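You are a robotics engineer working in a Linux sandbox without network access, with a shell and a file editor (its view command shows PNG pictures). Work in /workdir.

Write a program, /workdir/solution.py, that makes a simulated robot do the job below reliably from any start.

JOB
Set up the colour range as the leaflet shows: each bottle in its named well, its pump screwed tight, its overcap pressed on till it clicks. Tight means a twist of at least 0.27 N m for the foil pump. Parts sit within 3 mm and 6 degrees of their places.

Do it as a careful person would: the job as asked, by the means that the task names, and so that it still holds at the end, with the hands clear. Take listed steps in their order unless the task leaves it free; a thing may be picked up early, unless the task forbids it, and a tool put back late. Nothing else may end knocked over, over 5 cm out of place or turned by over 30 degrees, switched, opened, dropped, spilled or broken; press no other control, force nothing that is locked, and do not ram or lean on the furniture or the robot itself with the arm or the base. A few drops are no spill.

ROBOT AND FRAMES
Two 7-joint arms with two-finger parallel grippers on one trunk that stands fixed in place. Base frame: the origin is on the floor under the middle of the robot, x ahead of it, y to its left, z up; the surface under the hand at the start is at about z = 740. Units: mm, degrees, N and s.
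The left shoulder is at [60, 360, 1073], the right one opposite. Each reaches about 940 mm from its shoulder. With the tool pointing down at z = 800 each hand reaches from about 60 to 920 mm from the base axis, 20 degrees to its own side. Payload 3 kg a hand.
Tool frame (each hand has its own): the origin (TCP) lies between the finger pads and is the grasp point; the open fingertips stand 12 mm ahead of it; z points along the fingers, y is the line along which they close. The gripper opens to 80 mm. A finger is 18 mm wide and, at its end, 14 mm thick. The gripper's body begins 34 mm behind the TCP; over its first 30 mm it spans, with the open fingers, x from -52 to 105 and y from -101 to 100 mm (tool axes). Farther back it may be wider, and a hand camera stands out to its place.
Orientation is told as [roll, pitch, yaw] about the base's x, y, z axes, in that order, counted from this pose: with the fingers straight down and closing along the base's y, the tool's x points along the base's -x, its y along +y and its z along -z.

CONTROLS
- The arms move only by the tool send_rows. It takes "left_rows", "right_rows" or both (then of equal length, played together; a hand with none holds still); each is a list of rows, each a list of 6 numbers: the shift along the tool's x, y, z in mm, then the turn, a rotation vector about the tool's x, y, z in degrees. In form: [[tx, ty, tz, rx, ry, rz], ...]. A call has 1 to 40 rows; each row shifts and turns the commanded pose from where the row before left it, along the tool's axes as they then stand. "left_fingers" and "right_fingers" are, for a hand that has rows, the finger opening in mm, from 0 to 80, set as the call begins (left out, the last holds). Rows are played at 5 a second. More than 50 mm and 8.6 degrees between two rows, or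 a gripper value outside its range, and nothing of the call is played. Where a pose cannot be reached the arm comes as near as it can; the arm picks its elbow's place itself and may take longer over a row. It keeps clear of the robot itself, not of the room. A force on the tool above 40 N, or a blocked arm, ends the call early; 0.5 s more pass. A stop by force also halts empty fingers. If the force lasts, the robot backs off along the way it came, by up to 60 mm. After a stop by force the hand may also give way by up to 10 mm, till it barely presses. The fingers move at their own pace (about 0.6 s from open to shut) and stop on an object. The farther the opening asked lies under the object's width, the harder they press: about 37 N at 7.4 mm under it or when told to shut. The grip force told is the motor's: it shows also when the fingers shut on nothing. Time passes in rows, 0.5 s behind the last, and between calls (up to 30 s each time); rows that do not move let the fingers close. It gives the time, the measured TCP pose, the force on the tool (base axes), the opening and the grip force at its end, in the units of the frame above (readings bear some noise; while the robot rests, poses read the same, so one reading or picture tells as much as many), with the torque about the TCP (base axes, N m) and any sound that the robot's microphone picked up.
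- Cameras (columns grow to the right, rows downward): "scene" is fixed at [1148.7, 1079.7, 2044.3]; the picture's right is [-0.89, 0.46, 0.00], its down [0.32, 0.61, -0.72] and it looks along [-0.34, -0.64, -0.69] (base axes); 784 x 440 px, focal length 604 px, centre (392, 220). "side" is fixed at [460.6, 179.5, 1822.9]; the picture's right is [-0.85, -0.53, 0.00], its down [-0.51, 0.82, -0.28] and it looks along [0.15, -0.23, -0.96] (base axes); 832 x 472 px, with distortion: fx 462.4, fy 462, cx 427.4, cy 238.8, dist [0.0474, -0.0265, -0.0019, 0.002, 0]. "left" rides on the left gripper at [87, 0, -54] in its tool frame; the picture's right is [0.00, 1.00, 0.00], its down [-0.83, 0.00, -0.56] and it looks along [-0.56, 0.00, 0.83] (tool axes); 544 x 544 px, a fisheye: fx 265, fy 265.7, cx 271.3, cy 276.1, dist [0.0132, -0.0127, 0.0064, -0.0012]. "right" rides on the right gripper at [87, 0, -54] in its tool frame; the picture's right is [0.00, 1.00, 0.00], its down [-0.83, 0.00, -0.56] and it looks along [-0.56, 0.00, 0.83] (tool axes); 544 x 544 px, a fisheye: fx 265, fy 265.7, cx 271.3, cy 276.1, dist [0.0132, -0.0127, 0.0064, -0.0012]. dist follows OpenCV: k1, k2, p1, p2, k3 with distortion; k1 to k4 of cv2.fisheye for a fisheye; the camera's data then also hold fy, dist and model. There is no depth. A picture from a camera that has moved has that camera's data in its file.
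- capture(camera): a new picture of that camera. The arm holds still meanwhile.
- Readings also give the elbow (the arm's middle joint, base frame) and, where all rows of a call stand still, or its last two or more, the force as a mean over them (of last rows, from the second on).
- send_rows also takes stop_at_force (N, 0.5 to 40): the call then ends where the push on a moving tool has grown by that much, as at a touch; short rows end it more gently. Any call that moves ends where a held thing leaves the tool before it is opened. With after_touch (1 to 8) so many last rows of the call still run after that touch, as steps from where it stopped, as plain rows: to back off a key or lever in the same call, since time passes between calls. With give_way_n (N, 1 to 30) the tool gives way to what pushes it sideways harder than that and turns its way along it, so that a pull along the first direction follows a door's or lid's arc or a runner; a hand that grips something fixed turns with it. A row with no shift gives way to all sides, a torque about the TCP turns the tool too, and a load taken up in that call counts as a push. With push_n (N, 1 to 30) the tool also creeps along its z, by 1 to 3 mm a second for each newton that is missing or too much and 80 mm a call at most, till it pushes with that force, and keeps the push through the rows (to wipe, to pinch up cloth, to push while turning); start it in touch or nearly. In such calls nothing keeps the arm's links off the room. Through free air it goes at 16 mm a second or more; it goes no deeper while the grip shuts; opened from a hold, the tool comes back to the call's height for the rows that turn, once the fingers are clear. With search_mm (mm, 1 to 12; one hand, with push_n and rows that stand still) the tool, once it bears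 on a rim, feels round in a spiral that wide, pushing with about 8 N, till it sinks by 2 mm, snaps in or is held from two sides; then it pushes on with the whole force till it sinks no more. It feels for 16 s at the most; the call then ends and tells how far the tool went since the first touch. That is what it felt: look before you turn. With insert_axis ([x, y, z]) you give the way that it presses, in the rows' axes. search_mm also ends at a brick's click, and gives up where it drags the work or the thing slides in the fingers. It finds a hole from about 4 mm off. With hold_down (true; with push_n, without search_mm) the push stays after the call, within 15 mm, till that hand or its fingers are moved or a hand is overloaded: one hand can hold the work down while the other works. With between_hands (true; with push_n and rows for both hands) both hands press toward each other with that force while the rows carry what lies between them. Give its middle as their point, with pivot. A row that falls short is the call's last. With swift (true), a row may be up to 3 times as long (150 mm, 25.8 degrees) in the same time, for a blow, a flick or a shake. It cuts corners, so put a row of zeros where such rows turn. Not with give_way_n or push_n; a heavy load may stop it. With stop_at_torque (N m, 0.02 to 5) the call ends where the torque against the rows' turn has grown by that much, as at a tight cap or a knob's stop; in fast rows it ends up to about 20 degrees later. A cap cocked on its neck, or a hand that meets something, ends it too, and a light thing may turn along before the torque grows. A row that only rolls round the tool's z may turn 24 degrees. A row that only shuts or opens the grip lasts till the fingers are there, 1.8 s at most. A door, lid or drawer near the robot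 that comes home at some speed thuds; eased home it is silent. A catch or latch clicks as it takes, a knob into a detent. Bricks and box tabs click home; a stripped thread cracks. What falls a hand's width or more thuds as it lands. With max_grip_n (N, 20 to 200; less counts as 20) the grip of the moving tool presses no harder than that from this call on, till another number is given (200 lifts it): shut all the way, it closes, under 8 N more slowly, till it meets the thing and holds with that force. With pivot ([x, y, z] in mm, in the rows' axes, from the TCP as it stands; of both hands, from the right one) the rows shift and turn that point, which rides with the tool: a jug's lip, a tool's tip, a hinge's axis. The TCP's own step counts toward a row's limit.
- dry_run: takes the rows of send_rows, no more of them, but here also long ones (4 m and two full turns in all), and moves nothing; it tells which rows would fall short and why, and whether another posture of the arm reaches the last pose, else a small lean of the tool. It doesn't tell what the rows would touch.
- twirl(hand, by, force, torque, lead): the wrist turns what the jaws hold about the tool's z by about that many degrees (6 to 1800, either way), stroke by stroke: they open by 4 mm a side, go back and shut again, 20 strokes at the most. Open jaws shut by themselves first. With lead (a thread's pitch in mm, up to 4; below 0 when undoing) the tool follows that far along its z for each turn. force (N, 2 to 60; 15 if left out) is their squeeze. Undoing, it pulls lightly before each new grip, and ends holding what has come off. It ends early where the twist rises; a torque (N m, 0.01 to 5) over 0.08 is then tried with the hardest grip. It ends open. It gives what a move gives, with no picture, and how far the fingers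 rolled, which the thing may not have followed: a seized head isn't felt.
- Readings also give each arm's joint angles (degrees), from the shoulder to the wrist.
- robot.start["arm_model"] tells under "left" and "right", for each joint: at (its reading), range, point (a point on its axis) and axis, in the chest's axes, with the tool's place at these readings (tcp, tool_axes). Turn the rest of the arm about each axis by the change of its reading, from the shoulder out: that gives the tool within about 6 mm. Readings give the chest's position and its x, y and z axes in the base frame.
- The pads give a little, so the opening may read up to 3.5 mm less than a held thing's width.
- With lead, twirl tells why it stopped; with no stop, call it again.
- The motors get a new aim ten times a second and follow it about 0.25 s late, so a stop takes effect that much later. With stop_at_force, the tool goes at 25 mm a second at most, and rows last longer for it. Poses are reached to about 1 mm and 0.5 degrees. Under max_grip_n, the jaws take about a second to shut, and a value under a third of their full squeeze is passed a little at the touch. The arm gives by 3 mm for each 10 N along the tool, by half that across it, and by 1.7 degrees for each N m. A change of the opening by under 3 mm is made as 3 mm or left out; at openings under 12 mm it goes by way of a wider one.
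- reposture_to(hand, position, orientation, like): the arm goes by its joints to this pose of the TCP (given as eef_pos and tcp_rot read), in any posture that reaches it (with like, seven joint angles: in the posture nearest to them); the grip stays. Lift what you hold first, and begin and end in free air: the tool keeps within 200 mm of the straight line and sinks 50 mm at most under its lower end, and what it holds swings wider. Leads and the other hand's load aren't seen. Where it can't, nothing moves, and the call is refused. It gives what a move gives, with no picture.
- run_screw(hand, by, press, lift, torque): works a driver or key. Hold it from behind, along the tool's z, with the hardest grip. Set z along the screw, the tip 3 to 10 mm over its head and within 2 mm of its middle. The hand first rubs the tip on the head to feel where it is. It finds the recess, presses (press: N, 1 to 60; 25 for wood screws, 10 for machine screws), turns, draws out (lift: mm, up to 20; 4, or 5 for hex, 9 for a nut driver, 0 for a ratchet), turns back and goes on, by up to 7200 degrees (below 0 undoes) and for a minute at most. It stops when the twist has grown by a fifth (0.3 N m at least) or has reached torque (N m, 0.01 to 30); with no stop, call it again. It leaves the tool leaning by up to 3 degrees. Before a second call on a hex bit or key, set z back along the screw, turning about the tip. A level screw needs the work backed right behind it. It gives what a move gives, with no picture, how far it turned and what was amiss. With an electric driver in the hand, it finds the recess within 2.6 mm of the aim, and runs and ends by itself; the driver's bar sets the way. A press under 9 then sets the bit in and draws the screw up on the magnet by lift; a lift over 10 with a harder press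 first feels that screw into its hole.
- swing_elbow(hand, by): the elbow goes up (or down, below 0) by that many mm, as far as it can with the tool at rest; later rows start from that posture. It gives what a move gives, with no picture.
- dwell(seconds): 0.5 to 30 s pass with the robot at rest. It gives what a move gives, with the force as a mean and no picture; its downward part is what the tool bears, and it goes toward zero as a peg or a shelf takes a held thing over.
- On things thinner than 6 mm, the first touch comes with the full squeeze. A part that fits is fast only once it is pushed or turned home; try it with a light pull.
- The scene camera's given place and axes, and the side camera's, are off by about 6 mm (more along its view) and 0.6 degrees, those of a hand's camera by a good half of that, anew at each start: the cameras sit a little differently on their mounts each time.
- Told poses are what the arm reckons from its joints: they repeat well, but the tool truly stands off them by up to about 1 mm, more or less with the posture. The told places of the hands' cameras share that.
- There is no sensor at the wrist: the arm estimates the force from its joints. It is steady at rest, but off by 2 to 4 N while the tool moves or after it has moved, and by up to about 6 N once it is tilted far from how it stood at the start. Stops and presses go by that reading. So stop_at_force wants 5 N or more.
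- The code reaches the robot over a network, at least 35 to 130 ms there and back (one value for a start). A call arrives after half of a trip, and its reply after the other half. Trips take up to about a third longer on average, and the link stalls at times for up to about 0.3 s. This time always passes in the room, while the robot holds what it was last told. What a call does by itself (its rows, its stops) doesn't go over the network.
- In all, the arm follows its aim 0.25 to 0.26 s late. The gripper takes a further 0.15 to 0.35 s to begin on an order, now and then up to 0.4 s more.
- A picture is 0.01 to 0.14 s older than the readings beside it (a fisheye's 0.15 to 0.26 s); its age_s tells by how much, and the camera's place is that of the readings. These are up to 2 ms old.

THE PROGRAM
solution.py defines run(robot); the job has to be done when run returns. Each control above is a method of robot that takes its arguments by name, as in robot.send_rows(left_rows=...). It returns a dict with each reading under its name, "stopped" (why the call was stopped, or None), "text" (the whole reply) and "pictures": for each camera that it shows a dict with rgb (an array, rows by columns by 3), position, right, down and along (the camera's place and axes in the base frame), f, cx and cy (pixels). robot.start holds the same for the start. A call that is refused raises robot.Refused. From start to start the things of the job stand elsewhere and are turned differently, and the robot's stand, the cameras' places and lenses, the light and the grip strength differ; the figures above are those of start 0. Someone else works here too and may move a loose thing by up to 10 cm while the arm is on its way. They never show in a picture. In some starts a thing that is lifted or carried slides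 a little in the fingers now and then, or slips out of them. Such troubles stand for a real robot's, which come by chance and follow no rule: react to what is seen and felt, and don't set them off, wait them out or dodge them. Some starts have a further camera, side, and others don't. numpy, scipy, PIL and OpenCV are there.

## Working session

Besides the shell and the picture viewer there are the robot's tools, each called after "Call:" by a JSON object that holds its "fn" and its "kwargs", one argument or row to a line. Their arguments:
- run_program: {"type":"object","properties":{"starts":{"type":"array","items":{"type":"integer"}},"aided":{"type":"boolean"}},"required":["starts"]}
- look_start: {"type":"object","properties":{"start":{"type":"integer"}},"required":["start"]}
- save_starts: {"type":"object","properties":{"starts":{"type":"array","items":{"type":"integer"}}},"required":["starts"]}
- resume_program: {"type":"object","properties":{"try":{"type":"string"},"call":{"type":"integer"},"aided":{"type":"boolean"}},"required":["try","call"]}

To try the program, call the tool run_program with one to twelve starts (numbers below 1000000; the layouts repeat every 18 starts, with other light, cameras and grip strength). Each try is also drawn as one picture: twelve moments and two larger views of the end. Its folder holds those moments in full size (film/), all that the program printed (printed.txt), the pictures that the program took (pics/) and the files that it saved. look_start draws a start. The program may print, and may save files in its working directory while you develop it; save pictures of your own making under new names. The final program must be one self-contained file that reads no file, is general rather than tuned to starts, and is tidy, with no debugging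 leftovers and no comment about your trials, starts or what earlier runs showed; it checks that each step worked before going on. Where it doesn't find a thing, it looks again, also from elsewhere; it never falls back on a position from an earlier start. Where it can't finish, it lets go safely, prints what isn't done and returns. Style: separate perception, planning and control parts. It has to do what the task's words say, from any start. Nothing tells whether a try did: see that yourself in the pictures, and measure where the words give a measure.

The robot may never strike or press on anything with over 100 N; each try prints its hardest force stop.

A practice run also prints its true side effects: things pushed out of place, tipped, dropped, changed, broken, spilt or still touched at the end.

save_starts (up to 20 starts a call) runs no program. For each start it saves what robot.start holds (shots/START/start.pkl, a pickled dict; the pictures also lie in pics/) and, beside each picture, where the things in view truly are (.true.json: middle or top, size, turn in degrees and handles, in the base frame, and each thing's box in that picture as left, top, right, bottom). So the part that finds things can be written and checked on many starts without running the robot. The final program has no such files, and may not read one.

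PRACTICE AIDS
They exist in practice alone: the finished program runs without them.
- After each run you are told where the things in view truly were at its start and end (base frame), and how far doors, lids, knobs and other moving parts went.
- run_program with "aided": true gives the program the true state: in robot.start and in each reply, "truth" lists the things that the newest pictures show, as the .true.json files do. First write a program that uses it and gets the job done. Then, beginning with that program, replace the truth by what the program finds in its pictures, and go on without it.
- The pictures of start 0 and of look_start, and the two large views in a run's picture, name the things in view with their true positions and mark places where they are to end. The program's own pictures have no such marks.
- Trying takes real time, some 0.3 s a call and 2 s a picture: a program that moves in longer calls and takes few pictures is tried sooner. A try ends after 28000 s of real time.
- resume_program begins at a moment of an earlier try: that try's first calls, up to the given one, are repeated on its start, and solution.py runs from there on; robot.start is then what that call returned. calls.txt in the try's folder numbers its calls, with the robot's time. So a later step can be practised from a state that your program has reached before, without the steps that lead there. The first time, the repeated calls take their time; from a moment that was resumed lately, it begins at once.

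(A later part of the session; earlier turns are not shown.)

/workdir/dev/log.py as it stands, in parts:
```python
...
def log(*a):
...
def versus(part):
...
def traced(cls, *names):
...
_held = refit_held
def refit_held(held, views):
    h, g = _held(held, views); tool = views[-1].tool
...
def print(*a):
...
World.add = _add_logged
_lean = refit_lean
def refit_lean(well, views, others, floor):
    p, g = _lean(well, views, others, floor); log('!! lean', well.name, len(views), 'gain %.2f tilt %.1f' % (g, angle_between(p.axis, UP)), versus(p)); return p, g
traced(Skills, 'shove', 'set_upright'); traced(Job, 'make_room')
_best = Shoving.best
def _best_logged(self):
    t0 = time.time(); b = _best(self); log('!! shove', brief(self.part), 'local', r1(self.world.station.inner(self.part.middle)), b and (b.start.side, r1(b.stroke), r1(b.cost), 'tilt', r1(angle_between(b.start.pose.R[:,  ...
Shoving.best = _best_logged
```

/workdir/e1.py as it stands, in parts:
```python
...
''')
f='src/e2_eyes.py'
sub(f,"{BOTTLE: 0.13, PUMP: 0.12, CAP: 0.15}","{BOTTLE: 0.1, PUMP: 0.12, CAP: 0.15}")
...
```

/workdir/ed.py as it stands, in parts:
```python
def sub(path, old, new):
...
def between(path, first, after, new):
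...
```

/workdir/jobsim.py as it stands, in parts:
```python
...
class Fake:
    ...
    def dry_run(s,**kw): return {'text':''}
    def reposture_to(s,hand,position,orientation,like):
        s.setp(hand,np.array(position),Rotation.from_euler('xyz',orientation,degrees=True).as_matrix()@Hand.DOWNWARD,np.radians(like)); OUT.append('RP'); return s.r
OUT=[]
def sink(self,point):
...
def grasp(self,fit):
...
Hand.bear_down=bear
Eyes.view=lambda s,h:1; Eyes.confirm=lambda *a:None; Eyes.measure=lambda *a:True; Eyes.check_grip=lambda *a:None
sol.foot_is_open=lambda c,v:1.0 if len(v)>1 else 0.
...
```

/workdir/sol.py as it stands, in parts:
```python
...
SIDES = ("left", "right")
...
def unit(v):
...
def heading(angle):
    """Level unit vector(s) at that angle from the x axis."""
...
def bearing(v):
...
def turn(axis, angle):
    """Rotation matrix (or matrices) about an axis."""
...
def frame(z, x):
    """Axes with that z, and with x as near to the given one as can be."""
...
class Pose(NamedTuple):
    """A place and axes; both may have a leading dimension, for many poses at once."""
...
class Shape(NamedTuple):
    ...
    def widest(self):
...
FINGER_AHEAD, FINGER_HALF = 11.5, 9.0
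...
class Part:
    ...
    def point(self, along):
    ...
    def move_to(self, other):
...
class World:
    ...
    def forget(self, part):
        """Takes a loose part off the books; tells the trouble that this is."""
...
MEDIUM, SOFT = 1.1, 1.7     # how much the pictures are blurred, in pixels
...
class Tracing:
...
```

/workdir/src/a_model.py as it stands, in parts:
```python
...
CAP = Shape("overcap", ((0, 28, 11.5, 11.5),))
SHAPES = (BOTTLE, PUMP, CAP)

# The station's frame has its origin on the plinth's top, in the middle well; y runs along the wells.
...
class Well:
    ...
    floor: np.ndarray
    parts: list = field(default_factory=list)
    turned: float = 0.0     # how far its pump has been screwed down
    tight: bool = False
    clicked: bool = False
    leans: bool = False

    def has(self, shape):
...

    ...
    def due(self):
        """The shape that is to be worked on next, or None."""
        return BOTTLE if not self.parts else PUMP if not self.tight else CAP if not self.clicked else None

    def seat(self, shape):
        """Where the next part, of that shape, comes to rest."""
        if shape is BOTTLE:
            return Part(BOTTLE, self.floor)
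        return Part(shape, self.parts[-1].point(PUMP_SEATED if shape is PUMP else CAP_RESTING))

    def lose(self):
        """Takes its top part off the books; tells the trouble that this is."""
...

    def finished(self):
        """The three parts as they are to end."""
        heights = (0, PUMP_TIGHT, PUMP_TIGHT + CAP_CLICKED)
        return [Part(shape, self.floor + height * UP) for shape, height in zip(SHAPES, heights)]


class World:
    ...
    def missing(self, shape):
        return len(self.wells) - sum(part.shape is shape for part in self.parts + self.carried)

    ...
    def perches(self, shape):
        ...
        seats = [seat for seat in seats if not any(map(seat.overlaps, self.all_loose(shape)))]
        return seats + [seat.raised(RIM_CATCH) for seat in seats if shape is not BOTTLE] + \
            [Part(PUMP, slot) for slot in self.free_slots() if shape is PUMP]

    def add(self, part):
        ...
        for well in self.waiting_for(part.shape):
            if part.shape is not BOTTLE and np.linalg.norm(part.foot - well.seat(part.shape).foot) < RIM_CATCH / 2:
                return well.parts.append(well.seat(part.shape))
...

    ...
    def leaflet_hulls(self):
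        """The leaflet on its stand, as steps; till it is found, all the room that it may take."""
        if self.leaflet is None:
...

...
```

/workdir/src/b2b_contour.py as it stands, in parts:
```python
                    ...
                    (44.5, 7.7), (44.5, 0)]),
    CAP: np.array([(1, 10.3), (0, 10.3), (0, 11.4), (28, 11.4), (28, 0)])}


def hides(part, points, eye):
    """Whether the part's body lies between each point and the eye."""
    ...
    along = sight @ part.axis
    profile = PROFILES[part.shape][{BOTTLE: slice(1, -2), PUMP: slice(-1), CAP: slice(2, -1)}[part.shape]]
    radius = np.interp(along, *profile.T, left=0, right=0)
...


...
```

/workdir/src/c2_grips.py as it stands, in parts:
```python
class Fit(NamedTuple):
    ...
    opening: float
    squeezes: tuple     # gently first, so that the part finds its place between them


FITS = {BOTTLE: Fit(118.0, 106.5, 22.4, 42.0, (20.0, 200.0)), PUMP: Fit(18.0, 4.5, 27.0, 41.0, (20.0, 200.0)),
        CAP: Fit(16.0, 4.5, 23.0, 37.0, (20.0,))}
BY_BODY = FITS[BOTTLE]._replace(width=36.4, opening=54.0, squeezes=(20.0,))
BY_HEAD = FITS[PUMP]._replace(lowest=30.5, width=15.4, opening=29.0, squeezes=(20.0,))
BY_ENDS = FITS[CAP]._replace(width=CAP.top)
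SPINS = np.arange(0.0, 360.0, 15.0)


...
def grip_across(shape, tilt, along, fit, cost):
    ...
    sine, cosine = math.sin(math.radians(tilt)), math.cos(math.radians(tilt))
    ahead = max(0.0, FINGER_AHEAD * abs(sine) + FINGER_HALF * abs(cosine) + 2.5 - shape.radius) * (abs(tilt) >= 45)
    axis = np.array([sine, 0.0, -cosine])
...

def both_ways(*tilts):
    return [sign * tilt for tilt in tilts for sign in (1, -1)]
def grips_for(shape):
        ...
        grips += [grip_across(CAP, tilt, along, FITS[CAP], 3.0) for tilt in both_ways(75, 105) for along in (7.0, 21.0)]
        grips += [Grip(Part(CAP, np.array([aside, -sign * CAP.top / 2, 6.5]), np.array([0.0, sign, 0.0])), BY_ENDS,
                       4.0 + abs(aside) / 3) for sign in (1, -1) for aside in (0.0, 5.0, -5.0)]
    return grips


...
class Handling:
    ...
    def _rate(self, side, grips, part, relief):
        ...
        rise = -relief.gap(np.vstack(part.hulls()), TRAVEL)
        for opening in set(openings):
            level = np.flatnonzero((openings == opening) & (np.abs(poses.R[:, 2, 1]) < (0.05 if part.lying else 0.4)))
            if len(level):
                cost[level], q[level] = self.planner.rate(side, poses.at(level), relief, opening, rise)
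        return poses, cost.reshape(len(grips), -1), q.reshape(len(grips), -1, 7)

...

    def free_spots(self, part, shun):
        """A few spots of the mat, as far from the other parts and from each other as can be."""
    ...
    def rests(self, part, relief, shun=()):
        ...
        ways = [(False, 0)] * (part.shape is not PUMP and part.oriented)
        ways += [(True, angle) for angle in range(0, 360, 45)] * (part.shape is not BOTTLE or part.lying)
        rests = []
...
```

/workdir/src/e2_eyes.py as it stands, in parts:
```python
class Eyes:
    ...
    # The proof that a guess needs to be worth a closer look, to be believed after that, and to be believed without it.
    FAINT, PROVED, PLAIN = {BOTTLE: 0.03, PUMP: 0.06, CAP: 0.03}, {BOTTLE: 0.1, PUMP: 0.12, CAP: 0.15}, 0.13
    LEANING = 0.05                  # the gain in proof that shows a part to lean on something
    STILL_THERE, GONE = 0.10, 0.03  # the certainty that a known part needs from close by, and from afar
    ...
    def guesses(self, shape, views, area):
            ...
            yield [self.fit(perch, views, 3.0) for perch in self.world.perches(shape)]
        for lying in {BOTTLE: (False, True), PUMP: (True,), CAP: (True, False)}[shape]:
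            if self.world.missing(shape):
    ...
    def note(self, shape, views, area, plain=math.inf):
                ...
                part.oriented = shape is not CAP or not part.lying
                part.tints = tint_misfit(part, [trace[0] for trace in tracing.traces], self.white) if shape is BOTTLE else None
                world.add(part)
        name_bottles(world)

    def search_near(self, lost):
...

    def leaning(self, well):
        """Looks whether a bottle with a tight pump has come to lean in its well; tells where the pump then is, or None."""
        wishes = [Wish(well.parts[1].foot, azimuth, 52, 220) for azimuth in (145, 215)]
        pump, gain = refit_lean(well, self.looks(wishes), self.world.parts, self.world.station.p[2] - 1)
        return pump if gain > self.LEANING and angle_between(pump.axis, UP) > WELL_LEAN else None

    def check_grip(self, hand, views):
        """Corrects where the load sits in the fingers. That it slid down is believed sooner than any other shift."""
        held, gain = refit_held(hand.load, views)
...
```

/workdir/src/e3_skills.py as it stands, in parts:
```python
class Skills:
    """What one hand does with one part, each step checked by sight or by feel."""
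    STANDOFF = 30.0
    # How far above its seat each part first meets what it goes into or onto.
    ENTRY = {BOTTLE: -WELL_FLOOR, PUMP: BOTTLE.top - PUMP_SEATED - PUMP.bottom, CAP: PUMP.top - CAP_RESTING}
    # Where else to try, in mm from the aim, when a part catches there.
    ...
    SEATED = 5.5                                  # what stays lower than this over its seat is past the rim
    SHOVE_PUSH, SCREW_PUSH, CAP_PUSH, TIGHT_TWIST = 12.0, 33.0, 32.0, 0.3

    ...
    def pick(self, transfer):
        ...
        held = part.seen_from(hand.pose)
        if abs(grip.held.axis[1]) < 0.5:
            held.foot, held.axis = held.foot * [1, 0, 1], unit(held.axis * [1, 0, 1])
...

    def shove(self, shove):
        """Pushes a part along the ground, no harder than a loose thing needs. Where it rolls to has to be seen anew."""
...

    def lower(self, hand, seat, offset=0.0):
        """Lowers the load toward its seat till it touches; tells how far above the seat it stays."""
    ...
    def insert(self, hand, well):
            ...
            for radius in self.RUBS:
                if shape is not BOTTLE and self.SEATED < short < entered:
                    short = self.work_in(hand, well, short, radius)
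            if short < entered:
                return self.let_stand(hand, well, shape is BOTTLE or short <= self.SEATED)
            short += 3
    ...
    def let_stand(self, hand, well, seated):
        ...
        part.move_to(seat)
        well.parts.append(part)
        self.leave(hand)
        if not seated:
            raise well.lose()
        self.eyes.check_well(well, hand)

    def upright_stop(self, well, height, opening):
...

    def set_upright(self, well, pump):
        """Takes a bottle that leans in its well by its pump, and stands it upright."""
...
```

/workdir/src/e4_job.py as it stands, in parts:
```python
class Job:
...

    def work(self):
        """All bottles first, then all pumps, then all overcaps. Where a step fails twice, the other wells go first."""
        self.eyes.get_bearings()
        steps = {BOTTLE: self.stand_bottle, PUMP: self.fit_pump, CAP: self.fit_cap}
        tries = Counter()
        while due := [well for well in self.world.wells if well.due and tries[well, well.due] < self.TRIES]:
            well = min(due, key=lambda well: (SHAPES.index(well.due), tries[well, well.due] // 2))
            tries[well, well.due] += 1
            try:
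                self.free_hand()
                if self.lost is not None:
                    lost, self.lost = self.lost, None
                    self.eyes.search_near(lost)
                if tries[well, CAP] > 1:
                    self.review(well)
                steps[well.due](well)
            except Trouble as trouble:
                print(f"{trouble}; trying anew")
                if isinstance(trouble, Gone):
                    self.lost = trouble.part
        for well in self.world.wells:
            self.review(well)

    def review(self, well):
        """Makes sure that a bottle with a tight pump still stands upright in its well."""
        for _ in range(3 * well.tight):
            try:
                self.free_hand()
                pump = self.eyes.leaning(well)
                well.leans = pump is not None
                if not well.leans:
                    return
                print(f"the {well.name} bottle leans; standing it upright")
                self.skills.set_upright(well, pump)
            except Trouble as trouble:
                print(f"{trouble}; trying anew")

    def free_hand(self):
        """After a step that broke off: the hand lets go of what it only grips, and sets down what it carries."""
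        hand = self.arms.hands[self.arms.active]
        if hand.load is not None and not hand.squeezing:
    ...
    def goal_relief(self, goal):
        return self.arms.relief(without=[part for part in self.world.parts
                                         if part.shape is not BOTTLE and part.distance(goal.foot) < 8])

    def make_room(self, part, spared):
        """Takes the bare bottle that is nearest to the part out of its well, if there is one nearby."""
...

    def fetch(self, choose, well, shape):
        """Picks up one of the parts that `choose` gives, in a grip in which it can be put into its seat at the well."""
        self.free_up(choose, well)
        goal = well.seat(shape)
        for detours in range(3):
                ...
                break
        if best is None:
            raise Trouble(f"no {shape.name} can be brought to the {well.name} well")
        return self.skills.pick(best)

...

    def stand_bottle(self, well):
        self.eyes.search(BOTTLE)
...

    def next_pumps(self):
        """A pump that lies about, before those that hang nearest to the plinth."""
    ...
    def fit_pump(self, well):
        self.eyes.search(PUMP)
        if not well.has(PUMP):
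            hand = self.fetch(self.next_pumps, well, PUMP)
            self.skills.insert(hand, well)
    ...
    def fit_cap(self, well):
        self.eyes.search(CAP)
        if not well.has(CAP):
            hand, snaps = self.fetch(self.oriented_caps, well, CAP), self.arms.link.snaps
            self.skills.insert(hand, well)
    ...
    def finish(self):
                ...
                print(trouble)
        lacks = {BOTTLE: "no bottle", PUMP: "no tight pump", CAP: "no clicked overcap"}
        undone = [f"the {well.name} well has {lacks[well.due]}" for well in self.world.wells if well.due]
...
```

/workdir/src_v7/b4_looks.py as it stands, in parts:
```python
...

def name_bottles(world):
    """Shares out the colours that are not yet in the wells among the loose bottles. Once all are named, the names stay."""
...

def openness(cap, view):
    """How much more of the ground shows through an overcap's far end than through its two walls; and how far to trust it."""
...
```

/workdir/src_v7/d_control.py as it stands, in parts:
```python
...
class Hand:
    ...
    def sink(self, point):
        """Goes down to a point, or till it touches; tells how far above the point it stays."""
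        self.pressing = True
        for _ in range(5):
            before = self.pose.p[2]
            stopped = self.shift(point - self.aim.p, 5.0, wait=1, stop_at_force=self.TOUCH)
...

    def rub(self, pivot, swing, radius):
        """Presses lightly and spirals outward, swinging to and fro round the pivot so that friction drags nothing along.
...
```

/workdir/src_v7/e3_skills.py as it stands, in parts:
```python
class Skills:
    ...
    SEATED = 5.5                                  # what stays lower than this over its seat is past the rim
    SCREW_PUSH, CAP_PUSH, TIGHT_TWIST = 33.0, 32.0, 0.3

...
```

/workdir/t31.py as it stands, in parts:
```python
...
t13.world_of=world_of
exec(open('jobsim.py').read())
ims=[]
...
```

```bash
cd /workdir && mkdir -p old && mv src/c3_shove.py old/ && python - <<'E'
from ed import *
f='src/a_model.py'
sub(f,"SHAPES = (BOTTLE, PUMP, CAP)\n",'''CLOSED = Shape("closed bottle", BOTTLE.sections[:2] + ((106, 130, 13.5, 13.5), (130, 157, 11.5, 11.5)))    # all in one
BOTTLES, SHAPES = (CLOSED, BOTTLE), (CLOSED, BOTTLE, PUMP, CAP)
''')
sub(f,'''    parts: list = field(default_factory=list)
    turned''','''    parts: list = field(default_factory=list)
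    away: list = field(default_factory=list)    # its parts, while they stand aside as one closed bottle
    turned''')
sub(f,"    leans: bool = False\n","    doubted: bool = False   # whether something has happened that may have tipped its bottle\n    leans: bool = False\n")
sub(f,'''        return BOTTLE if not self.parts else PUMP if not self.tight else CAP if not self.clicked else None
''','''        if not self.parts:
            return CLOSED if self.away else BOTTLE
        return PUMP if not self.tight else CAP if not self.clicked else None

    @property
    def handle(self):
        """The part by which all that stands in it can be held."""
        return self.parts[:2][-1]
''')
sub(f,'''        if shape is BOTTLE:
            return Part(BOTTLE, self.floor)''','''        if shape in BOTTLES:
            return Part(shape, self.floor)''')
sub(f,'''    def lose(self):''','''    def take(self, part):
        if part.shape is CLOSED:
            self.parts, self.away = self.away, []
        else:
            self.parts.append(part)

    def give_up(self):
        """Takes its bare or closed bottle off its books, and tells it."""
        bottle = replace(self.parts[0], shape=CLOSED if self.tight else BOTTLE)
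        self.parts, self.away = [], self.parts if self.tight else []
        return bottle

    def lose(self):''')
sub(f,'''        heights = (0, PUMP_TIGHT, PUMP_TIGHT + CAP_CLICKED)
        return [Part(shape, self.floor + height * UP) for shape, height in zip(SHAPES, heights)]''','''        heights = {BOTTLE: 0, PUMP: PUMP_TIGHT, CAP: PUMP_TIGHT + CAP_CLICKED}
        return [Part(shape, self.floor + height * UP) for shape, height in heights.items()]''')
sub(f,'''        return len(self.wells) - sum(part.shape is shape for part in self.parts + self.carried)''','''        wanted = sum(bool(well.away) == (shape is CLOSED) for well in self.wells)
        return wanted - sum(part.shape is shape for part in self.parts + self.carried) + \\
            sum(len(well.away) == 2 for well in self.wells if shape is CAP)''')
sub(f,'''        wanted = sum(bool(well.away) == (shape is CLOSED) for well in self.wells)
        return wanted - sum(part.shape is shape for part in self.parts + self.carried) + \\
            sum(len(well.away) == 2 for well in self.wells if shape is CAP)''','''        known = self.parts + self.carried + [part for well in self.wells for part in well.away]
        wanted = sum(shape is not CLOSED or bool(well.away) for well in self.wells)
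        return wanted - sum(part.shape is shape for part in known)''')
sub(f,"for seat in seats if shape is not BOTTLE]","for seat in seats if shape not in BOTTLES]")
sub(f,"if part.shape is not BOTTLE and np.linalg","if part.shape not in BOTTLES and np.linalg")

f='src/b2b_contour.py'
sub(f,'''(28, 11.4), (28, 0)])}
''','''(28, 11.4), (28, 0)])}
PROFILES[CLOSED] = np.vstack([PROFILES[BOTTLE][:-3], (PUMP_TIGHT, 10.8), PROFILES[PUMP][2:] + (PUMP_TIGHT, 0)])
OUTSIDES = {BOTTLE: slice(1, -2), CLOSED: slice(1, -1), PUMP: slice(-1), CAP: slice(2, -1)}
''')
sub(f,"[{BOTTLE: slice(1, -2), PUMP: slice(-1), CAP: slice(2, -1)}[part.shape]]","[OUTSIDES[part.shape]]")
between(f,'def refit_lean(','def refit_held(','''def refit_lean(well, views, others, floor):
    """Two tracings of a well's handle: with its bottle upright, and with it tipped on its heel as best fits the views."""
    tracings = [Tracing(part, views, others, floor) for part in well.parts]

    def moves(x):
        angles = np.linalg.norm(x, axis=1)
        return moves_about(well.floor - WELL_FLOOR / 2 * UP, BOTTLE.radius * np.radians(angles)[:, None] * UP, x, angles)

    tip, _ = climb(lambda x: joint_score(tracings, moves(x), SOFT), [0, 0, 0], [15, 15, 0], 1, 31)
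    rest = [other for other in others if other not in well.parts]
    return [refit(part, views, 3.0, rest, max(floor, well.handle.foot[2] - 8))
            for part in (well.handle, well.handle.carried_by(moves(tip[None]).at(0)))]


''')

f='src/b4_looks.py'
between(f,'def name_bottles(','def openness(','''def name_bottles(world, shape):
    """Shares out the colours of the wells that wait for such a bottle among the loose ones. Once all are named, the names stay."""
    bottles = world.all_loose(shape)
    free = [WELL_NAMES.index(well.name) for well in world.waiting_for(shape)]
    if bottles:
        for row, column in zip(*linear_sum_assignment([bottle.tints[free] for bottle in bottles])):
            bottles[row].colour = WELL_NAMES[free[column]]
            if not world.missing(shape):
                bottles[row].tints = 100.0 * (np.array(WELL_NAMES) != bottles[row].colour)


''')

f='src/c2_grips.py'
sub(f,'''BY_BODY = FITS[BOTTLE]._replace(width=36.4, opening=54.0, squeezes=(20.0,))''','''FITS[CLOSED] = FITS[PUMP]._replace(height=PUMP_TIGHT + FITS[PUMP].height, lowest=PUMP_TIGHT)
BY_BODY = FITS[BOTTLE]._replace(width=36.4, opening=54.0, squeezes=(20.0,), leeway=12.0)''')
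sub(f,'''    squeezes: tuple     # gently first, so that the part finds its place between them
''','''    squeezes: tuple     # gently first, so that the part finds its place between them
    leeway: float = 2.5     # between them and the ground that the part lies on
''')
sub(f,"FINGER_HALF * abs(cosine) + 2.5 - shape.radius","FINGER_HALF * abs(cosine) + fit.leeway - shape.radius")
sub(f,'''    if shape is BOTTLE:
        grips += [grip_across(BOTTLE, tilt, 30.0, BY_BODY, 3.0) for tilt in both_ways(90, 105, 120)]''','''    if shape in BOTTLES:
        grips += [grip_across(shape, tilt, 30.0, BY_BODY, 3.0) for tilt in both_ways(90, 105, 120)]
        grips += [grip_across(shape, tilt, 72.0, BY_BODY, 6.0) for tilt in both_ways(75, 90)]''')
sub(f,'''        for opening in set(openings):
            level = np.flatnonzero((openings == opening) & (np.abs(poses.R[:, 2, 1]) < (0.05 if part.lying else 0.4)))
            if len(level):
                cost[level], q[level] = self.planner.rate(side, poses.at(level), relief, opening, rise)
''','''        skew = np.abs(poses.R[:, 2, 1])
        for opening in set(openings):
            level = np.flatnonzero((openings == opening) & (skew < 0.4))
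            if len(level):
                cost[level], q[level] = self.planner.rate(side, poses.at(level), relief, opening, rise)
        cost += 30 * skew * part.lying
''')
sub(f,"(part.shape is not BOTTLE or part.lying)","(part.shape not in BOTTLES or part.lying)")

f='src/e2_eyes.py'
sub(f,'''    FAINT, PROVED, PLAIN = {BOTTLE: 0.03, PUMP: 0.06, CAP: 0.03}, {BOTTLE: 0.1, PUMP: 0.12, CAP: 0.15}, 0.13
''','''    FAINT = {CLOSED: 0.03, BOTTLE: 0.03, PUMP: 0.06, CAP: 0.03}
    PROVED = {CLOSED: 0.1, BOTTLE: 0.1, PUMP: 0.12, CAP: 0.15}
    PLAIN = 0.13
''')
sub(f,"{BOTTLE: (False, True), PUMP: (True,), CAP: (True, False)}[shape]","{PUMP: (True,), CAP: (True, False)}.get(shape, (False, True))")
sub(f,'''                part.tints = tint_misfit(part, [trace[0] for trace in tracing.traces], self.white) if shape is BOTTLE else None
                world.add(part)
        name_bottles(world)
''','''                if shape in BOTTLES:
                    part.tints = tint_misfit(part, [trace[0] for trace in tracing.traces], self.white)
                world.add(part)
        if shape in BOTTLES:
            name_bottles(world, shape)
''')
between(f,'    def leaning(self, well):','    def check_grip(','''    def leaning(self, well):
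        """Looks whether a bottle has come to lean in its well; tells where its handle then is, or None."""
        views = self.looks(Wish(well.floor + PUMP_TIGHT * UP, azimuth, 52, 220) for azimuth in (135, 180, 225))
        upright, tipped = refit_lean(well, views, self.world.parts, self.world.station.p[2] - 1)
        shown = tipped.certainty > max(upright.certainty, self.GONE) + self.LEANING
        return tipped.part if shown and angle_between(tipped.part.axis, UP) > WELL_LEAN else None

''')

f='src/e3_skills.py'
sub(f,"    ENTRY = {BOTTLE: -WELL_FLOOR, PUMP: BOTTLE.top - PUMP_SEATED - PUMP.bottom, CAP: PUMP.top - CAP_RESTING}","    ENTRY = {CLOSED: -WELL_FLOOR, BOTTLE: -WELL_FLOOR, PUMP: BOTTLE.top - PUMP_SEATED - PUMP.bottom,\n             CAP: PUMP.top - CAP_RESTING}")
sub(f,"SHOVE_PUSH, SCREW_PUSH, CAP_PUSH, TIGHT_TWIST = 12.0, 33.0, 32.0, 0.3","SCREW_PUSH, CAP_PUSH, TIGHT_TWIST = 33.0, 32.0, 0.3")
between(f,'    def shove(self, shove):','    def lower(','')
sub(f,"if shape is not BOTTLE and self.SEATED","if shape not in BOTTLES and self.SEATED")
sub(f,"shape is BOTTLE or short","shape in BOTTLES or short")
sub(f,'''        well.parts.append(part)
        self.leave(hand)
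        if not seated:
            raise well.lose()
        self.eyes.check_well(well, hand)
''','''        well.take(part)
        self.leave(hand)
        if not seated:
            raise well.lose()
        if part.shape is not CLOSED:
            self.eyes.check_well(well, hand)
''')
between(f,'    def set_upright(','','''    def set_upright(self, well, handle):
        """Takes a bottle that leans in its well by its neck or its pump, and stands it upright."""
        upright, grip = well.finished()[well.parts.index(well.handle)], grips_for(handle.shape)[0]
        relief = self.arms.relief(without=well.parts)
        stop = cheapest(self.handling.put(hand.side, grip.held, handle, relief, hand.joints) for hand in self.arms.hands.values())
        if stop is None:
            raise Trouble(f"no hand can take the bottle that leans in the {well.name} well")
        above = stop._replace(pose=stop.pose.shifted(50 * handle.axis))
        hand = self.arms.go_above(above, grip.fit.opening)
        hand.move(above.pose)
        if hand.sink(stop.pose.p) < 2 and hand.grasp(grip.fit._replace(squeezes=grip.fit.squeezes[:1])):
            hand.move(aligned(stop.pose, grip.held, upright).raised(5), Hand.GENTLE)
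        hand.open(grip.fit.opening)
        hand.move(hand.aim.shifted(-50 * hand.aim.R[:, 2]))
''')

f='src/e4_job.py'
between(f,'    def work(self):','    def free_hand(','''    def work(self):
        """All bottles first, then all pumps, then all overcaps. Where a step fails twice, the other wells go first."""
        self.eyes.get_bearings()
        steps = {CLOSED: self.put_back, BOTTLE: self.stand_bottle, PUMP: self.fit_pump, CAP: self.fit_cap}
        failures = Counter()
        while due := [well for well in self.world.wells if well.due and failures[well, well.due] < self.TRIES]:
            well = min(due, key=lambda well: (SHAPES.index(well.due), failures[well, well.due] // 2))
            shape = well.due
            failures[well, shape] += not self.attempt(steps[shape], well)
        for well in self.world.wells:
            well.doubted = True
            self.attempt(self.review, well) or self.attempt(self.review, well)

    def attempt(self, step, well):
        """Clears up after the last trouble, if there was one, and does a step at a well; tells whether that went well."""
        try:
            self.free_hand()
            if self.lost is not None:
                lost, self.lost = self.lost, None
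                self.eyes.search_near(lost)
            step(well)
            return True
        except Trouble as trouble:
            print(f"{trouble}; trying anew")
            self.lost = trouble.part if isinstance(trouble, Gone) else self.lost
            for other in self.world.wells:
                other.doubted = True
            return False

    def review(self, well):
        """If it is in doubt, makes sure that a well's bottle stands upright."""
        for _ in range(3):
            if well.parts and well.doubted:
                handle = self.eyes.leaning(well)
                well.doubted = well.leans = handle is not None
                if well.leans:
                    print(f"the {well.name} bottle leans; standing it upright")
                    self.skills.set_upright(well, handle)

''')
between(f,'    def make_room(','    def fetch(','''    def free_up(self, parts, goal):
        """Lays aside one of the parts that bottles hem in, once as few of these as can be are out of their wells."""
        movable = [well for well in self.world.wells if well.parts and (well.tight or not well.has(PUMP))]
        runs = [movable[first:last] for first, last in itertools.combinations(range(len(movable) + 1), 2)]
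        for wells, part in itertools.product(sorted(runs, key=len), parts):
            relief = self.arms.relief(without=[part] + [other for well in wells for other in well.parts])
            if self.handling.pick_cost(part, relief) < math.inf and self.handling.detour(part, goal, relief, relief, relief):
                for well in wells:
                    bottle = well.give_up()
                    self.world.loose.append(bottle)
                    self.lay_aside(bottle, well.seat(bottle.shape), [part])
                return self.lay_aside(part, goal)
        return False

''')
sub(f,"        self.free_up(choose, well)\n","")
sub(f,'''        if best is None:
            raise Trouble(f"no {shape.name} can be brought''','''        if best is None and self.free_up(choose(), goal):
            raise Trouble(f"bottles had to make way for the {shape.name}")
        if best is None:
            raise Trouble(f"no {shape.name} can be brought''')
sub(f,"if part.shape is not BOTTLE and part.distance(goal.foot)","if part.shape not in BOTTLES and part.distance(goal.foot)")
between(f,'    def stand_bottle(','    def next_pumps(','''    def put_back(self, well):
        """Stands a well's own bottle in it, bare or closed."""
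        shape = well.due
        hand = self.fetch(lambda: [bottle for bottle in self.loose(shape) if bottle.colour == well.name], well, shape)
        self.skills.insert(hand, well)

    def stand_bottle(self, well):
        self.eyes.search(BOTTLE)
        self.rescue_caps(well)
        self.put_back(well)

''')
sub(f,'''        self.eyes.search(PUMP)
        if not well.has(PUMP):''','''        self.eyes.search(PUMP)
        self.review(well)
        if not well.has(PUMP):''')
sub(f,'''        self.eyes.search(CAP)
        if not well.has(CAP):''','''        self.eyes.search(CAP)
        self.review(well)
        if not well.has(CAP):''')
sub(f,'lacks = {BOTTLE: "no bottle",','lacks = {CLOSED: "no bottle", BOTTLE: "no bottle",')
s=open('dev/log.py').read(); i=s.index('_lean = refit_lean')
open('dev/log.py','w').write(s[:i]+'''_lean = refit_lean
def refit_lean(well, views, others, floor):
    u, t = _lean(well, views, others, floor); log('!! lean', well.name, len(well.parts), len(views), 'q %.2f -> %.2f tilt %.1f' % (u.certainty, t.certainty, angle_between(t.part.axis, UP)), versus(t.part)); return u, t
traced(Skills, 'set_upright'); traced(Job, 'free_up', 'put_back')
''')
sub('jobsim.py',"Eyes.check_grip=lambda *a:None","Eyes.check_grip=lambda *a:None; Eyes.leaning=lambda *a:None")
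sub('jobsim.py',"orientation,like):","orientation,like=None):\n        like=like or s.r[hand+'_joint angles']")
E
python build.py; cat > t50.py <<'E'
import sys; A=sys.argv[1:]; sys.argv=sys.argv[:1]
from t48 import *
import re
CASES={BOTTLE:[(73,-89,82),(66,57,91),(68,-33,88),(99,-13,92),(-72,20,90),(-95,-40,90),(127,-54,90)],PUMP:[(-84,-96,80),(-65,11,90),(58,-127,-78),(-118,-147,16),(-48,-274,80),(-20,-97,10)],
 CAP:[(-68,-172,40),(-63,-191,None),(100,102,20),(-30,-150,30),(14,-32,0),(61,91,70),(48,18,None),(-83,-94,57),(-98,-142,47),(126,51,60)]}
s=int(A[0])
for shape in [(BOTTLE,PUMP,CAP)[int(k)] for k in A[1]]:
  for x,y,a in CASES[shape]:
    OUT.clear(); t0=time.time(); f=Fake(); job=Job(f); w=state(s,CAP)
    for i,well in enumerate(w.wells):
        n={BOTTLE:int(i!=3),PUMP:2-(i==3),CAP:3-(i==3)}[shape]
        well.parts=well.finished()[:n]; well.tight=n>1; well.clicked=n>2
        for q in well.parts[:1]: q.colour=well.name; q.oriented=True
    p=at_rest(w,shape,a is not None,[*w.station.outer([x,y,0])[:2],a or 0]); p.oriented=True; p.colour='amber'*(shape is BOTTLE); w.loose=[p]
    job.eyes.get_bearings=lambda: setattr(job.arms,'world',w); job.eyes.search=lambda sh:None; job.TRIES=2
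    try: job.work()
    except Exception: traceback.print_exc()
    ok=all(len(well.parts)>=(BOTTLE,PUMP,CAP).index(shape)+1 for well in w.wells)
    o=[re.sub(r'\[.*\]','',k) for k in OUT if 'is found' not in k and k!='RP']
    print('OK ' if ok else 'NO ',shape.name,(x,y,a),' '.join(k[:14] for k in o),'bad',f.bad,'t',round(time.time()-t0),flush=True)
E
export OMP_NUM_THREADS=1 OPENBLAS_NUM_THREADS=1; (timeout 540 python t50.py 10 01 > j1.txt 2>&1 &) ; timeout 540 python t50.py 10 2 > j2.txt 2>&1; sleep 20; cat j1.txt j2.txt
```

```text
2542 lines
NO  bottle (73, -89, 82) !!no bottle ca !!no bottle ca bad 0 t 8
NO  bottle (66, 57, 91) !!no bottle ca !!no bottle ca bad 0 t 8
NO  bottle (68, -33, 88) !!no bottle ca !!no bottle ca bad 0 t 8
OK  bottle (99, -13, 92) b* b* !!bottles had  b b bad 0 t 17
NO  bottle (-72, 20, 90) !!no bottle ca !!no bottle ca bad 0 t 8
OK  bottle (-95, -40, 90) b* b* !!bottles had  b b bad 0 t 20
NO  bottle (127, -54, 90) !!no bottle ca !!no bottle ca bad 0 t 8
NO  pump (-84, -96, 80) !!no pump can  !!no pump can  bad 0 t 7
NO  pump (-65, 11, 90) !!no pump can  !!no pump can  bad 0 t 7
NO  pump (58, -127, -78) !!no pump can  !!no pump can  bad 0 t 7
NO  pump (-118, -147, 16) !!no pump can  !!no pump can  bad 0 t 7
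NO  pump (-48, -274, 80) !!no pump can  !!no pump can  bad 0 t 7
OK  pump (-20, -97, 10) c* b* c* p* !!bottles had  c c b p bad 0 t 29
NO  overcap (-68, -172, 40) !!no overcap c !!no overcap c bad 0 t 11
NO  overcap (-63, -191, None) !!no overcap c !!no overcap c bad 0 t 12
OK  overcap (100, 102, 20) c* c* o* !!bottles had  c c o bad 0 t 27
OK  overcap (-30, -150, 30) c* c* o* !!bottles had  c c o bad 0 t 26
OK  overcap (14, -32, 0) c* c* o* !!bottles had  c c o bad 0 t 26
OK  overcap (61, 91, 70) c* o* !!bottles had  c o bad 0 t 21
NO  overcap (48, 18, None) !!no overcap c !!no overcap c bad 0 t 12
OK  overcap (-83, -94, 57) o* o bad 0 t 8
NO  overcap (-98, -142, 47) !!no overcap c !!no overcap c bad 0 t 12
NO  overcap (126, 51, 60) !!no overcap c !!no overcap c bad 0 t 11
```

```bash
cd /workdir && python - <<'E'
from ed import *
f='src/c2_grips.py'
sub(f,"width=36.4, opening=54.0","width=36.4, opening=46.0")
sub(f,"BY_ENDS = FITS[CAP]._replace(width=CAP.top)\n","BY_ENDS = FITS[CAP]._replace(width=CAP.top)\nBY_RIMS = FITS[CAP]._replace(width=34.5, opening=46.0)\n")
sub(f,'''def both_ways(''','''def grip_askew(skew, tilt, aside, fit):
    """A grip on a lying overcap that is turned in the fingers: so far that they meet its rims, or its ends."""
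    axes = turn([0, 1, 0], tilt) @ turn(UP, skew)
    middle = np.array([aside, 0.0, 6.5])
    return Grip(Part(CAP, middle - CAP.top / 2 * axes[:, 0], axes[:, 0]), fit, 4.0 + abs(aside) / 3 + 8.0 * (fit is BY_RIMS))


def both_ways(''')
between(f,"        grips += [Grip(Part(CAP, np.array([aside","    return grips\n",'''        grips += [grip_askew(skew, 0.0, aside, BY_ENDS) for skew in both_ways(90.0) for aside in (0.0, 5.0, -5.0)]
        grips += [grip_askew(skew, tilt, 0.0, BY_RIMS) for skew in both_ways(32.0, 48.0, 64.0) for tilt in (0.0, 22.0, -22.0)]
''')
sub(f,'''    def free_spots(self, part, shun):''','''    def way_to_roll(self, part, relief):
        """The direction in which a short roll takes a lying part to where a grip fits, or None."""
        for reach in both_ways(12, 24, 36) * part.lying:
            way = np.sign(reach) * unit(np.cross(UP, part.axis))
            rest = at_rest(self.world, part.shape, True, [*(part.middle + abs(reach) * way)[:2], bearing(part.axis)])
            if abs(rest.middle[2] - part.middle[2]) < 12 and self.pick_cost(rest, relief) < math.inf:
                return way
        return None

    def on_crest(self, part, stroke, relief):
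        """The best stop at which the shut fingertips bear on a lying part, with room for the stroke; or None."""
        crest = part.point(np.mean(part.shape.widest[:2])) + (part.shape.radius + FINGER_AHEAD) * UP
        poses = Pose(np.tile(crest - stroke / 5, (len(SPINS), 1)), frame(-UP, heading(SPINS)))
        onward = {side: self.planner.rate(side, poses.shifted(stroke), relief, 0.0)[0] for side in SIDES}
        return cheapest(self.planner.best(side, poses, relief, 0.0, Chain.EASY, onward[side]) for side in SIDES)

    def free_spots(self, part, shun):''')
f='src/e3_skills.py'
sub(f,"if abs(grip.held.axis[1]) < 0.5:","if abs(grip.held.axis[1]) < 0.25:")
sub(f,"    STANDOFF = 30.0\n","    STANDOFF, ROLLING_STROKE = 30.0, 25.0\n")
sub(f,'''    def lower(self, hand, seat, offset=0.0):''','''    def roll_along(self, part, stop, stroke):
        """Rolls a lying part under the fingertips, which takes it half as far as they go. It has to be found anew."""
        hand = self.arms.go_above(stop, 0.0)
        hand.move(stop.pose.raised(8))
        hand.sink(stop.pose.p - 4 * UP)
        hand.wipe(stroke)
        self.world.forget(part)
        self.leave(hand)

    def lower(self, hand, seat, offset=0.0):''')
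f='src/d_control.py'
sub(f,'''    def rub(self, pivot, swing, radius):''','''    def press_lightly(self):
        self.pressing = True
        self.shift((self.pose.p[2] - 3.2 - self.aim.p[2]) * UP)

    def wipe(self, stroke):
        """Makes a slow stroke over what it touches."""
        self.press_lightly()
        self.shift(stroke, 2.0, wait=2)
        self.ease()

    def rub(self, pivot, swing, radius):''')
sub(f,'''        self.pressing = True
        self.shift((height - 3.2 - self.aim.p[2]) * UP)
''','''        self.press_lightly()
''')
f='src/e4_job.py'
between(f,'    def free_up(','    def fetch(','''    def clearings(self, part):
        """Runs of wells that can be emptied, the shortest first; each with the table as it then is round the part."""
        movable = [well for well in self.world.wells if well.parts and (well.tight or not well.has(PUMP))]
        runs = [[]] + [movable[first:last] for first, last in itertools.combinations(range(len(movable) + 1), 2)]
        return [(wells, self.arms.relief(without=[part] + [other for well in wells for other in well.parts]))
                for wells in sorted(runs, key=len)]

    def make_room(self, part, plan):
        """Takes as few bottles out of their wells as it needs for `plan` to find a way; tells that way, or None."""
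        for wells, relief in self.clearings(part):
            if plan(relief):
                for well in wells:
                    bottle = well.give_up()
                    self.world.loose.append(bottle)
                    self.lay_aside(bottle, well.seat(bottle.shape), [part])
                return plan(self.arms.relief(without=[part]))
        return None

    def free_up(self, part, goal):
        """Does what helps to free a part that is hemmed in: lays it aside, or else rolls it a little. Tells if it did."""
        def detour(relief):
            return self.handling.pick_cost(part, relief) < math.inf and self.handling.detour(part, goal, relief, relief, relief)

        if self.make_room(part, detour):
            return self.lay_aside(part, goal)
        way = self.handling.way_to_roll(part, self.clearings(part)[-1][1])
        if way is None:
            return False
        stroke = Skills.ROLLING_STROKE * way
        stop = self.make_room(part, lambda relief: self.handling.on_crest(part, stroke, relief))
        if stop:
            self.skills.roll_along(part, stop, stroke)
            self.eyes.search_near(part)
        return bool(stop)

''')
between(f,'''        if best is None and self.free_up(''','''        return self.skills.pick(best)''','''        if best is None:
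            for _ in range(4):
                parts = choose()
                if any(self.within_reach(part) for part in parts) or not any(self.free_up(part, goal) for part in parts):
                    break
            raise Trouble(f"no {shape.name} could be brought straight to the {well.name} well")
''')
sub(f,'''    def clearings(self, part):''','''    def within_reach(self, part):
        """Whether a grip fits the part even with all the wells filled."""
        others = [other for other in self.world.loose if other is not part]
        return self.handling.pick_cost(part, Relief(self.world, others + self.world.finished())) < math.inf

    def clearings(self, part):''')
sub('dev/log.py',"traced(Skills, 'set_upright')","traced(Skills, 'set_upright', 'roll_along')")
sub('t50.py',"job.TRIES=2\n","job.TRIES=2\n    def roll(part,stop,stroke): OUT.append('roll'); job.arms.go_above(stop,0.); part.move_to(at_rest(w,part.shape,True,[*(part.middle+stroke/2)[:2],bearing(part.axis)]))\n    job.skills.roll_along=roll; job.eyes.search_near=lambda p:None\n")
E
python build.py; export OMP_NUM_THREADS=1 OPENBLAS_NUM_THREADS=1; (timeout 540 python t50.py 10 01 > j1.txt 2>&1 &) ; timeout 540 python t50.py 10 2 > j2.txt 2>&1; sleep 20; cat j1.txt j2.txt
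```

```text
2612 lines
NO  bottle (73, -89, 82) b* roll roll roll roll !!no bottle co roll roll roll roll !!no bottle co b bad 0 t 16
OK  bottle (66, 57, 91) b* b* roll roll b* !!no bottle co b b b bad 0 t 25
OK  bottle (68, -33, 88) b* roll b* b* !!no bottle co b b b bad 0 t 28
OK  bottle (99, -13, 92) b* b* !!no bottle co b b bad 0 t 20
OK  bottle (-72, 20, 90) b* b* roll roll b* !!no bottle co b b b bad 0 t 27
OK  bottle (-95, -40, 90) b* b bad 0 t 5
OK  bottle (127, -54, 90) roll roll b* b* !!no bottle co b b bad 0 t 22
NO  pump (-84, -96, 80) !!no pump coul !!no pump coul bad 0 t 8
OK  pump (-65, 11, 90) c* c* b* roll roll p* !!no pump coul c c b p bad 0 t 29
NO  pump (58, -127, -78) !!no pump coul !!no pump coul bad 0 t 7
NO  pump (-118, -147, 16) !!no pump coul !!no pump coul bad 0 t 8
NO  pump (-48, -274, 80) !!no pump coul !!no pump coul bad 0 t 8
OK  pump (-20, -97, 10) c* b* c* p* !!no pump coul c c b p bad 0 t 35
NO  overcap (-68, -172, 40) !!no overcap c !!no overcap c bad 0 t 16
NO  overcap (-63, -191, None) !!no overcap c !!no overcap c bad 0 t 16
OK  overcap (100, 102, 20) c* c* o* !!no overcap c c c o bad 0 t 41
OK  overcap (-30, -150, 30) c* o* !!no overcap c c o bad 0 t 32
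OK  overcap (14, -32, 0) c* c* o* !!no overcap c c c o bad 0 t 38
OK  overcap (61, 91, 70) c* o* !!no overcap c c o bad 0 t 35
NO  overcap (48, 18, None) !!no overcap c !!no overcap c bad 0 t 16
OK  overcap (-83, -94, 57) o* o bad 0 t 9
NO  overcap (-98, -142, 47) !!no overcap c !!no overcap c bad 0 t 16
OK  overcap (126, 51, 60) c* c* c* o* !!no overcap c c c c o bad 0 t 44
```

```bash
cd /workdir; ls; wc -l src/*.py; cat t50.py
```

```text
base.py
build.py
cam.py
caprows.pkl
crops.py
data.py
dead_10_bottle.pkl
dead_10_overcap.pkl
dead_10_pump.pkl
dev
e1.py
ed.py
ex1.py
ex10.py
ex11.py
ex12.py
ex2.py
ex3.py
ex4.py
ex5.py
ex6.py
ex7.py
ex8.py
ex9.py
fit0.py
found.txt
j1.txt
j2.txt
jobsim.py
kin.py
lay.py
leaf.py
leaflets.pkl
meas.py
mont.py
o1.txt
o2.txt
old
pics
prof.py
runs
scr.py
scr2.py
scr3.py
shots
sol.py
solution.py
src
src_v1
src_v2
src_v3
src_v4
src_v5
src_v6
src_v7
start0
sv
t1.py
t10.py
t11.py
t12.py
t13.py
t14.py
t15.py
t16.py
t17.py
t18.py
t19.py
t2.py
t20.py
t21.py
t22.py
t23.py
t24.py
t25.py
t26.py
t27.py
t28.py
t29.py
t3.py
t30.py
t31.py
t32.py
t33.py
t34.py
t35.py
t36.py
t37.py
t38.py
t39.py
t4.py
t40.py
t41.py
t42.py
t43.py
t44.py
t45.py
t46.py
t47.py
t48.py
t49.py
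t5.py
t50.py
t6.py
t7.py
t8.py
t9.py
t_kin.py
truth.py
v
vg.py
   414 src/a_model.py
   212 src/b1_view.py
   182 src/b2_parts.py
   208 src/b2b_contour.py
    24 src/b3_leaflet.py
    66 src/b4_looks.py
   288 src/c1_plan.py
   232 src/c2_grips.py
   230 src/d_control.py
    69 src/e1_crew.py
   232 src/e2_eyes.py
   222 src/e3_skills.py
   232 src/e4_job.py
  2611 total
import sys; A=sys.argv[1:]; sys.argv=sys.argv[:1]
from t48 import *
import re
CASES={BOTTLE:[(73,-89,82),(66,57,91),(68,-33,88),(99,-13,92),(-72,20,90),(-95,-40,90),(127,-54,90)],PUMP:[(-84,-96,80),(-65,11,90),(58,-127,-78),(-118,-147,16),(-48,-274,80),(-20,-97,10)],
 CAP:[(-68,-172,40),(-63,-191,None),(100,102,20),(-30,-150,30),(14,-32,0),(61,91,70),(48,18,None),(-83,-94,57),(-98,-142,47),(126,51,60)]}
s=int(A[0])
for shape in [(BOTTLE,PUMP,CAP)[int(k)] for k in A[1]]:
  for x,y,a in CASES[shape]:
    OUT.clear(); t0=time.time(); f=Fake(); job=Job(f); w=state(s,CAP)
    for i,well in enumerate(w.wells):
        n={BOTTLE:int(i!=3),PUMP:2-(i==3),CAP:3-(i==3)}[shape]
        well.parts=well.finished()[:n]; well.tight=n>1; well.clicked=n>2
        for q in well.parts[:1]: q.colour=well.name; q.oriented=True
    p=at_rest(w,shape,a is not None,[*w.station.outer([x,y,0])[:2],a or 0]); p.oriented=True; p.colour='amber'*(shape is BOTTLE); w.loose=[p]
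    job.eyes.get_bearings=lambda: setattr(job.arms,'world',w); job.eyes.search=lambda sh:None; job.TRIES=2
    def roll(part,stop,stroke): OUT.append('roll'); job.arms.go_above(stop,0.); part.move_to(at_rest(w,part.shape,True,[*(part.middle+stroke/2)[:2],bearing(part.axis)]))
    job.skills.roll_along=roll; job.eyes.search_near=lambda p:None
    try: job.work()
    except Exception: traceback.print_exc()
    ok=all(len(well.parts)>=(BOTTLE,PUMP,CAP).index(shape)+1 for well in w.wells)
    o=[re.sub(r'\[.*\]','',k) for k in OUT if 'is found' not in k and k!='RP']
    print('OK ' if ok else 'NO ',shape.name,(x,y,a),' '.join(k[:14] for k in o),'bad',f.bad,'t',round(time.time()-t0),flush=True)
```

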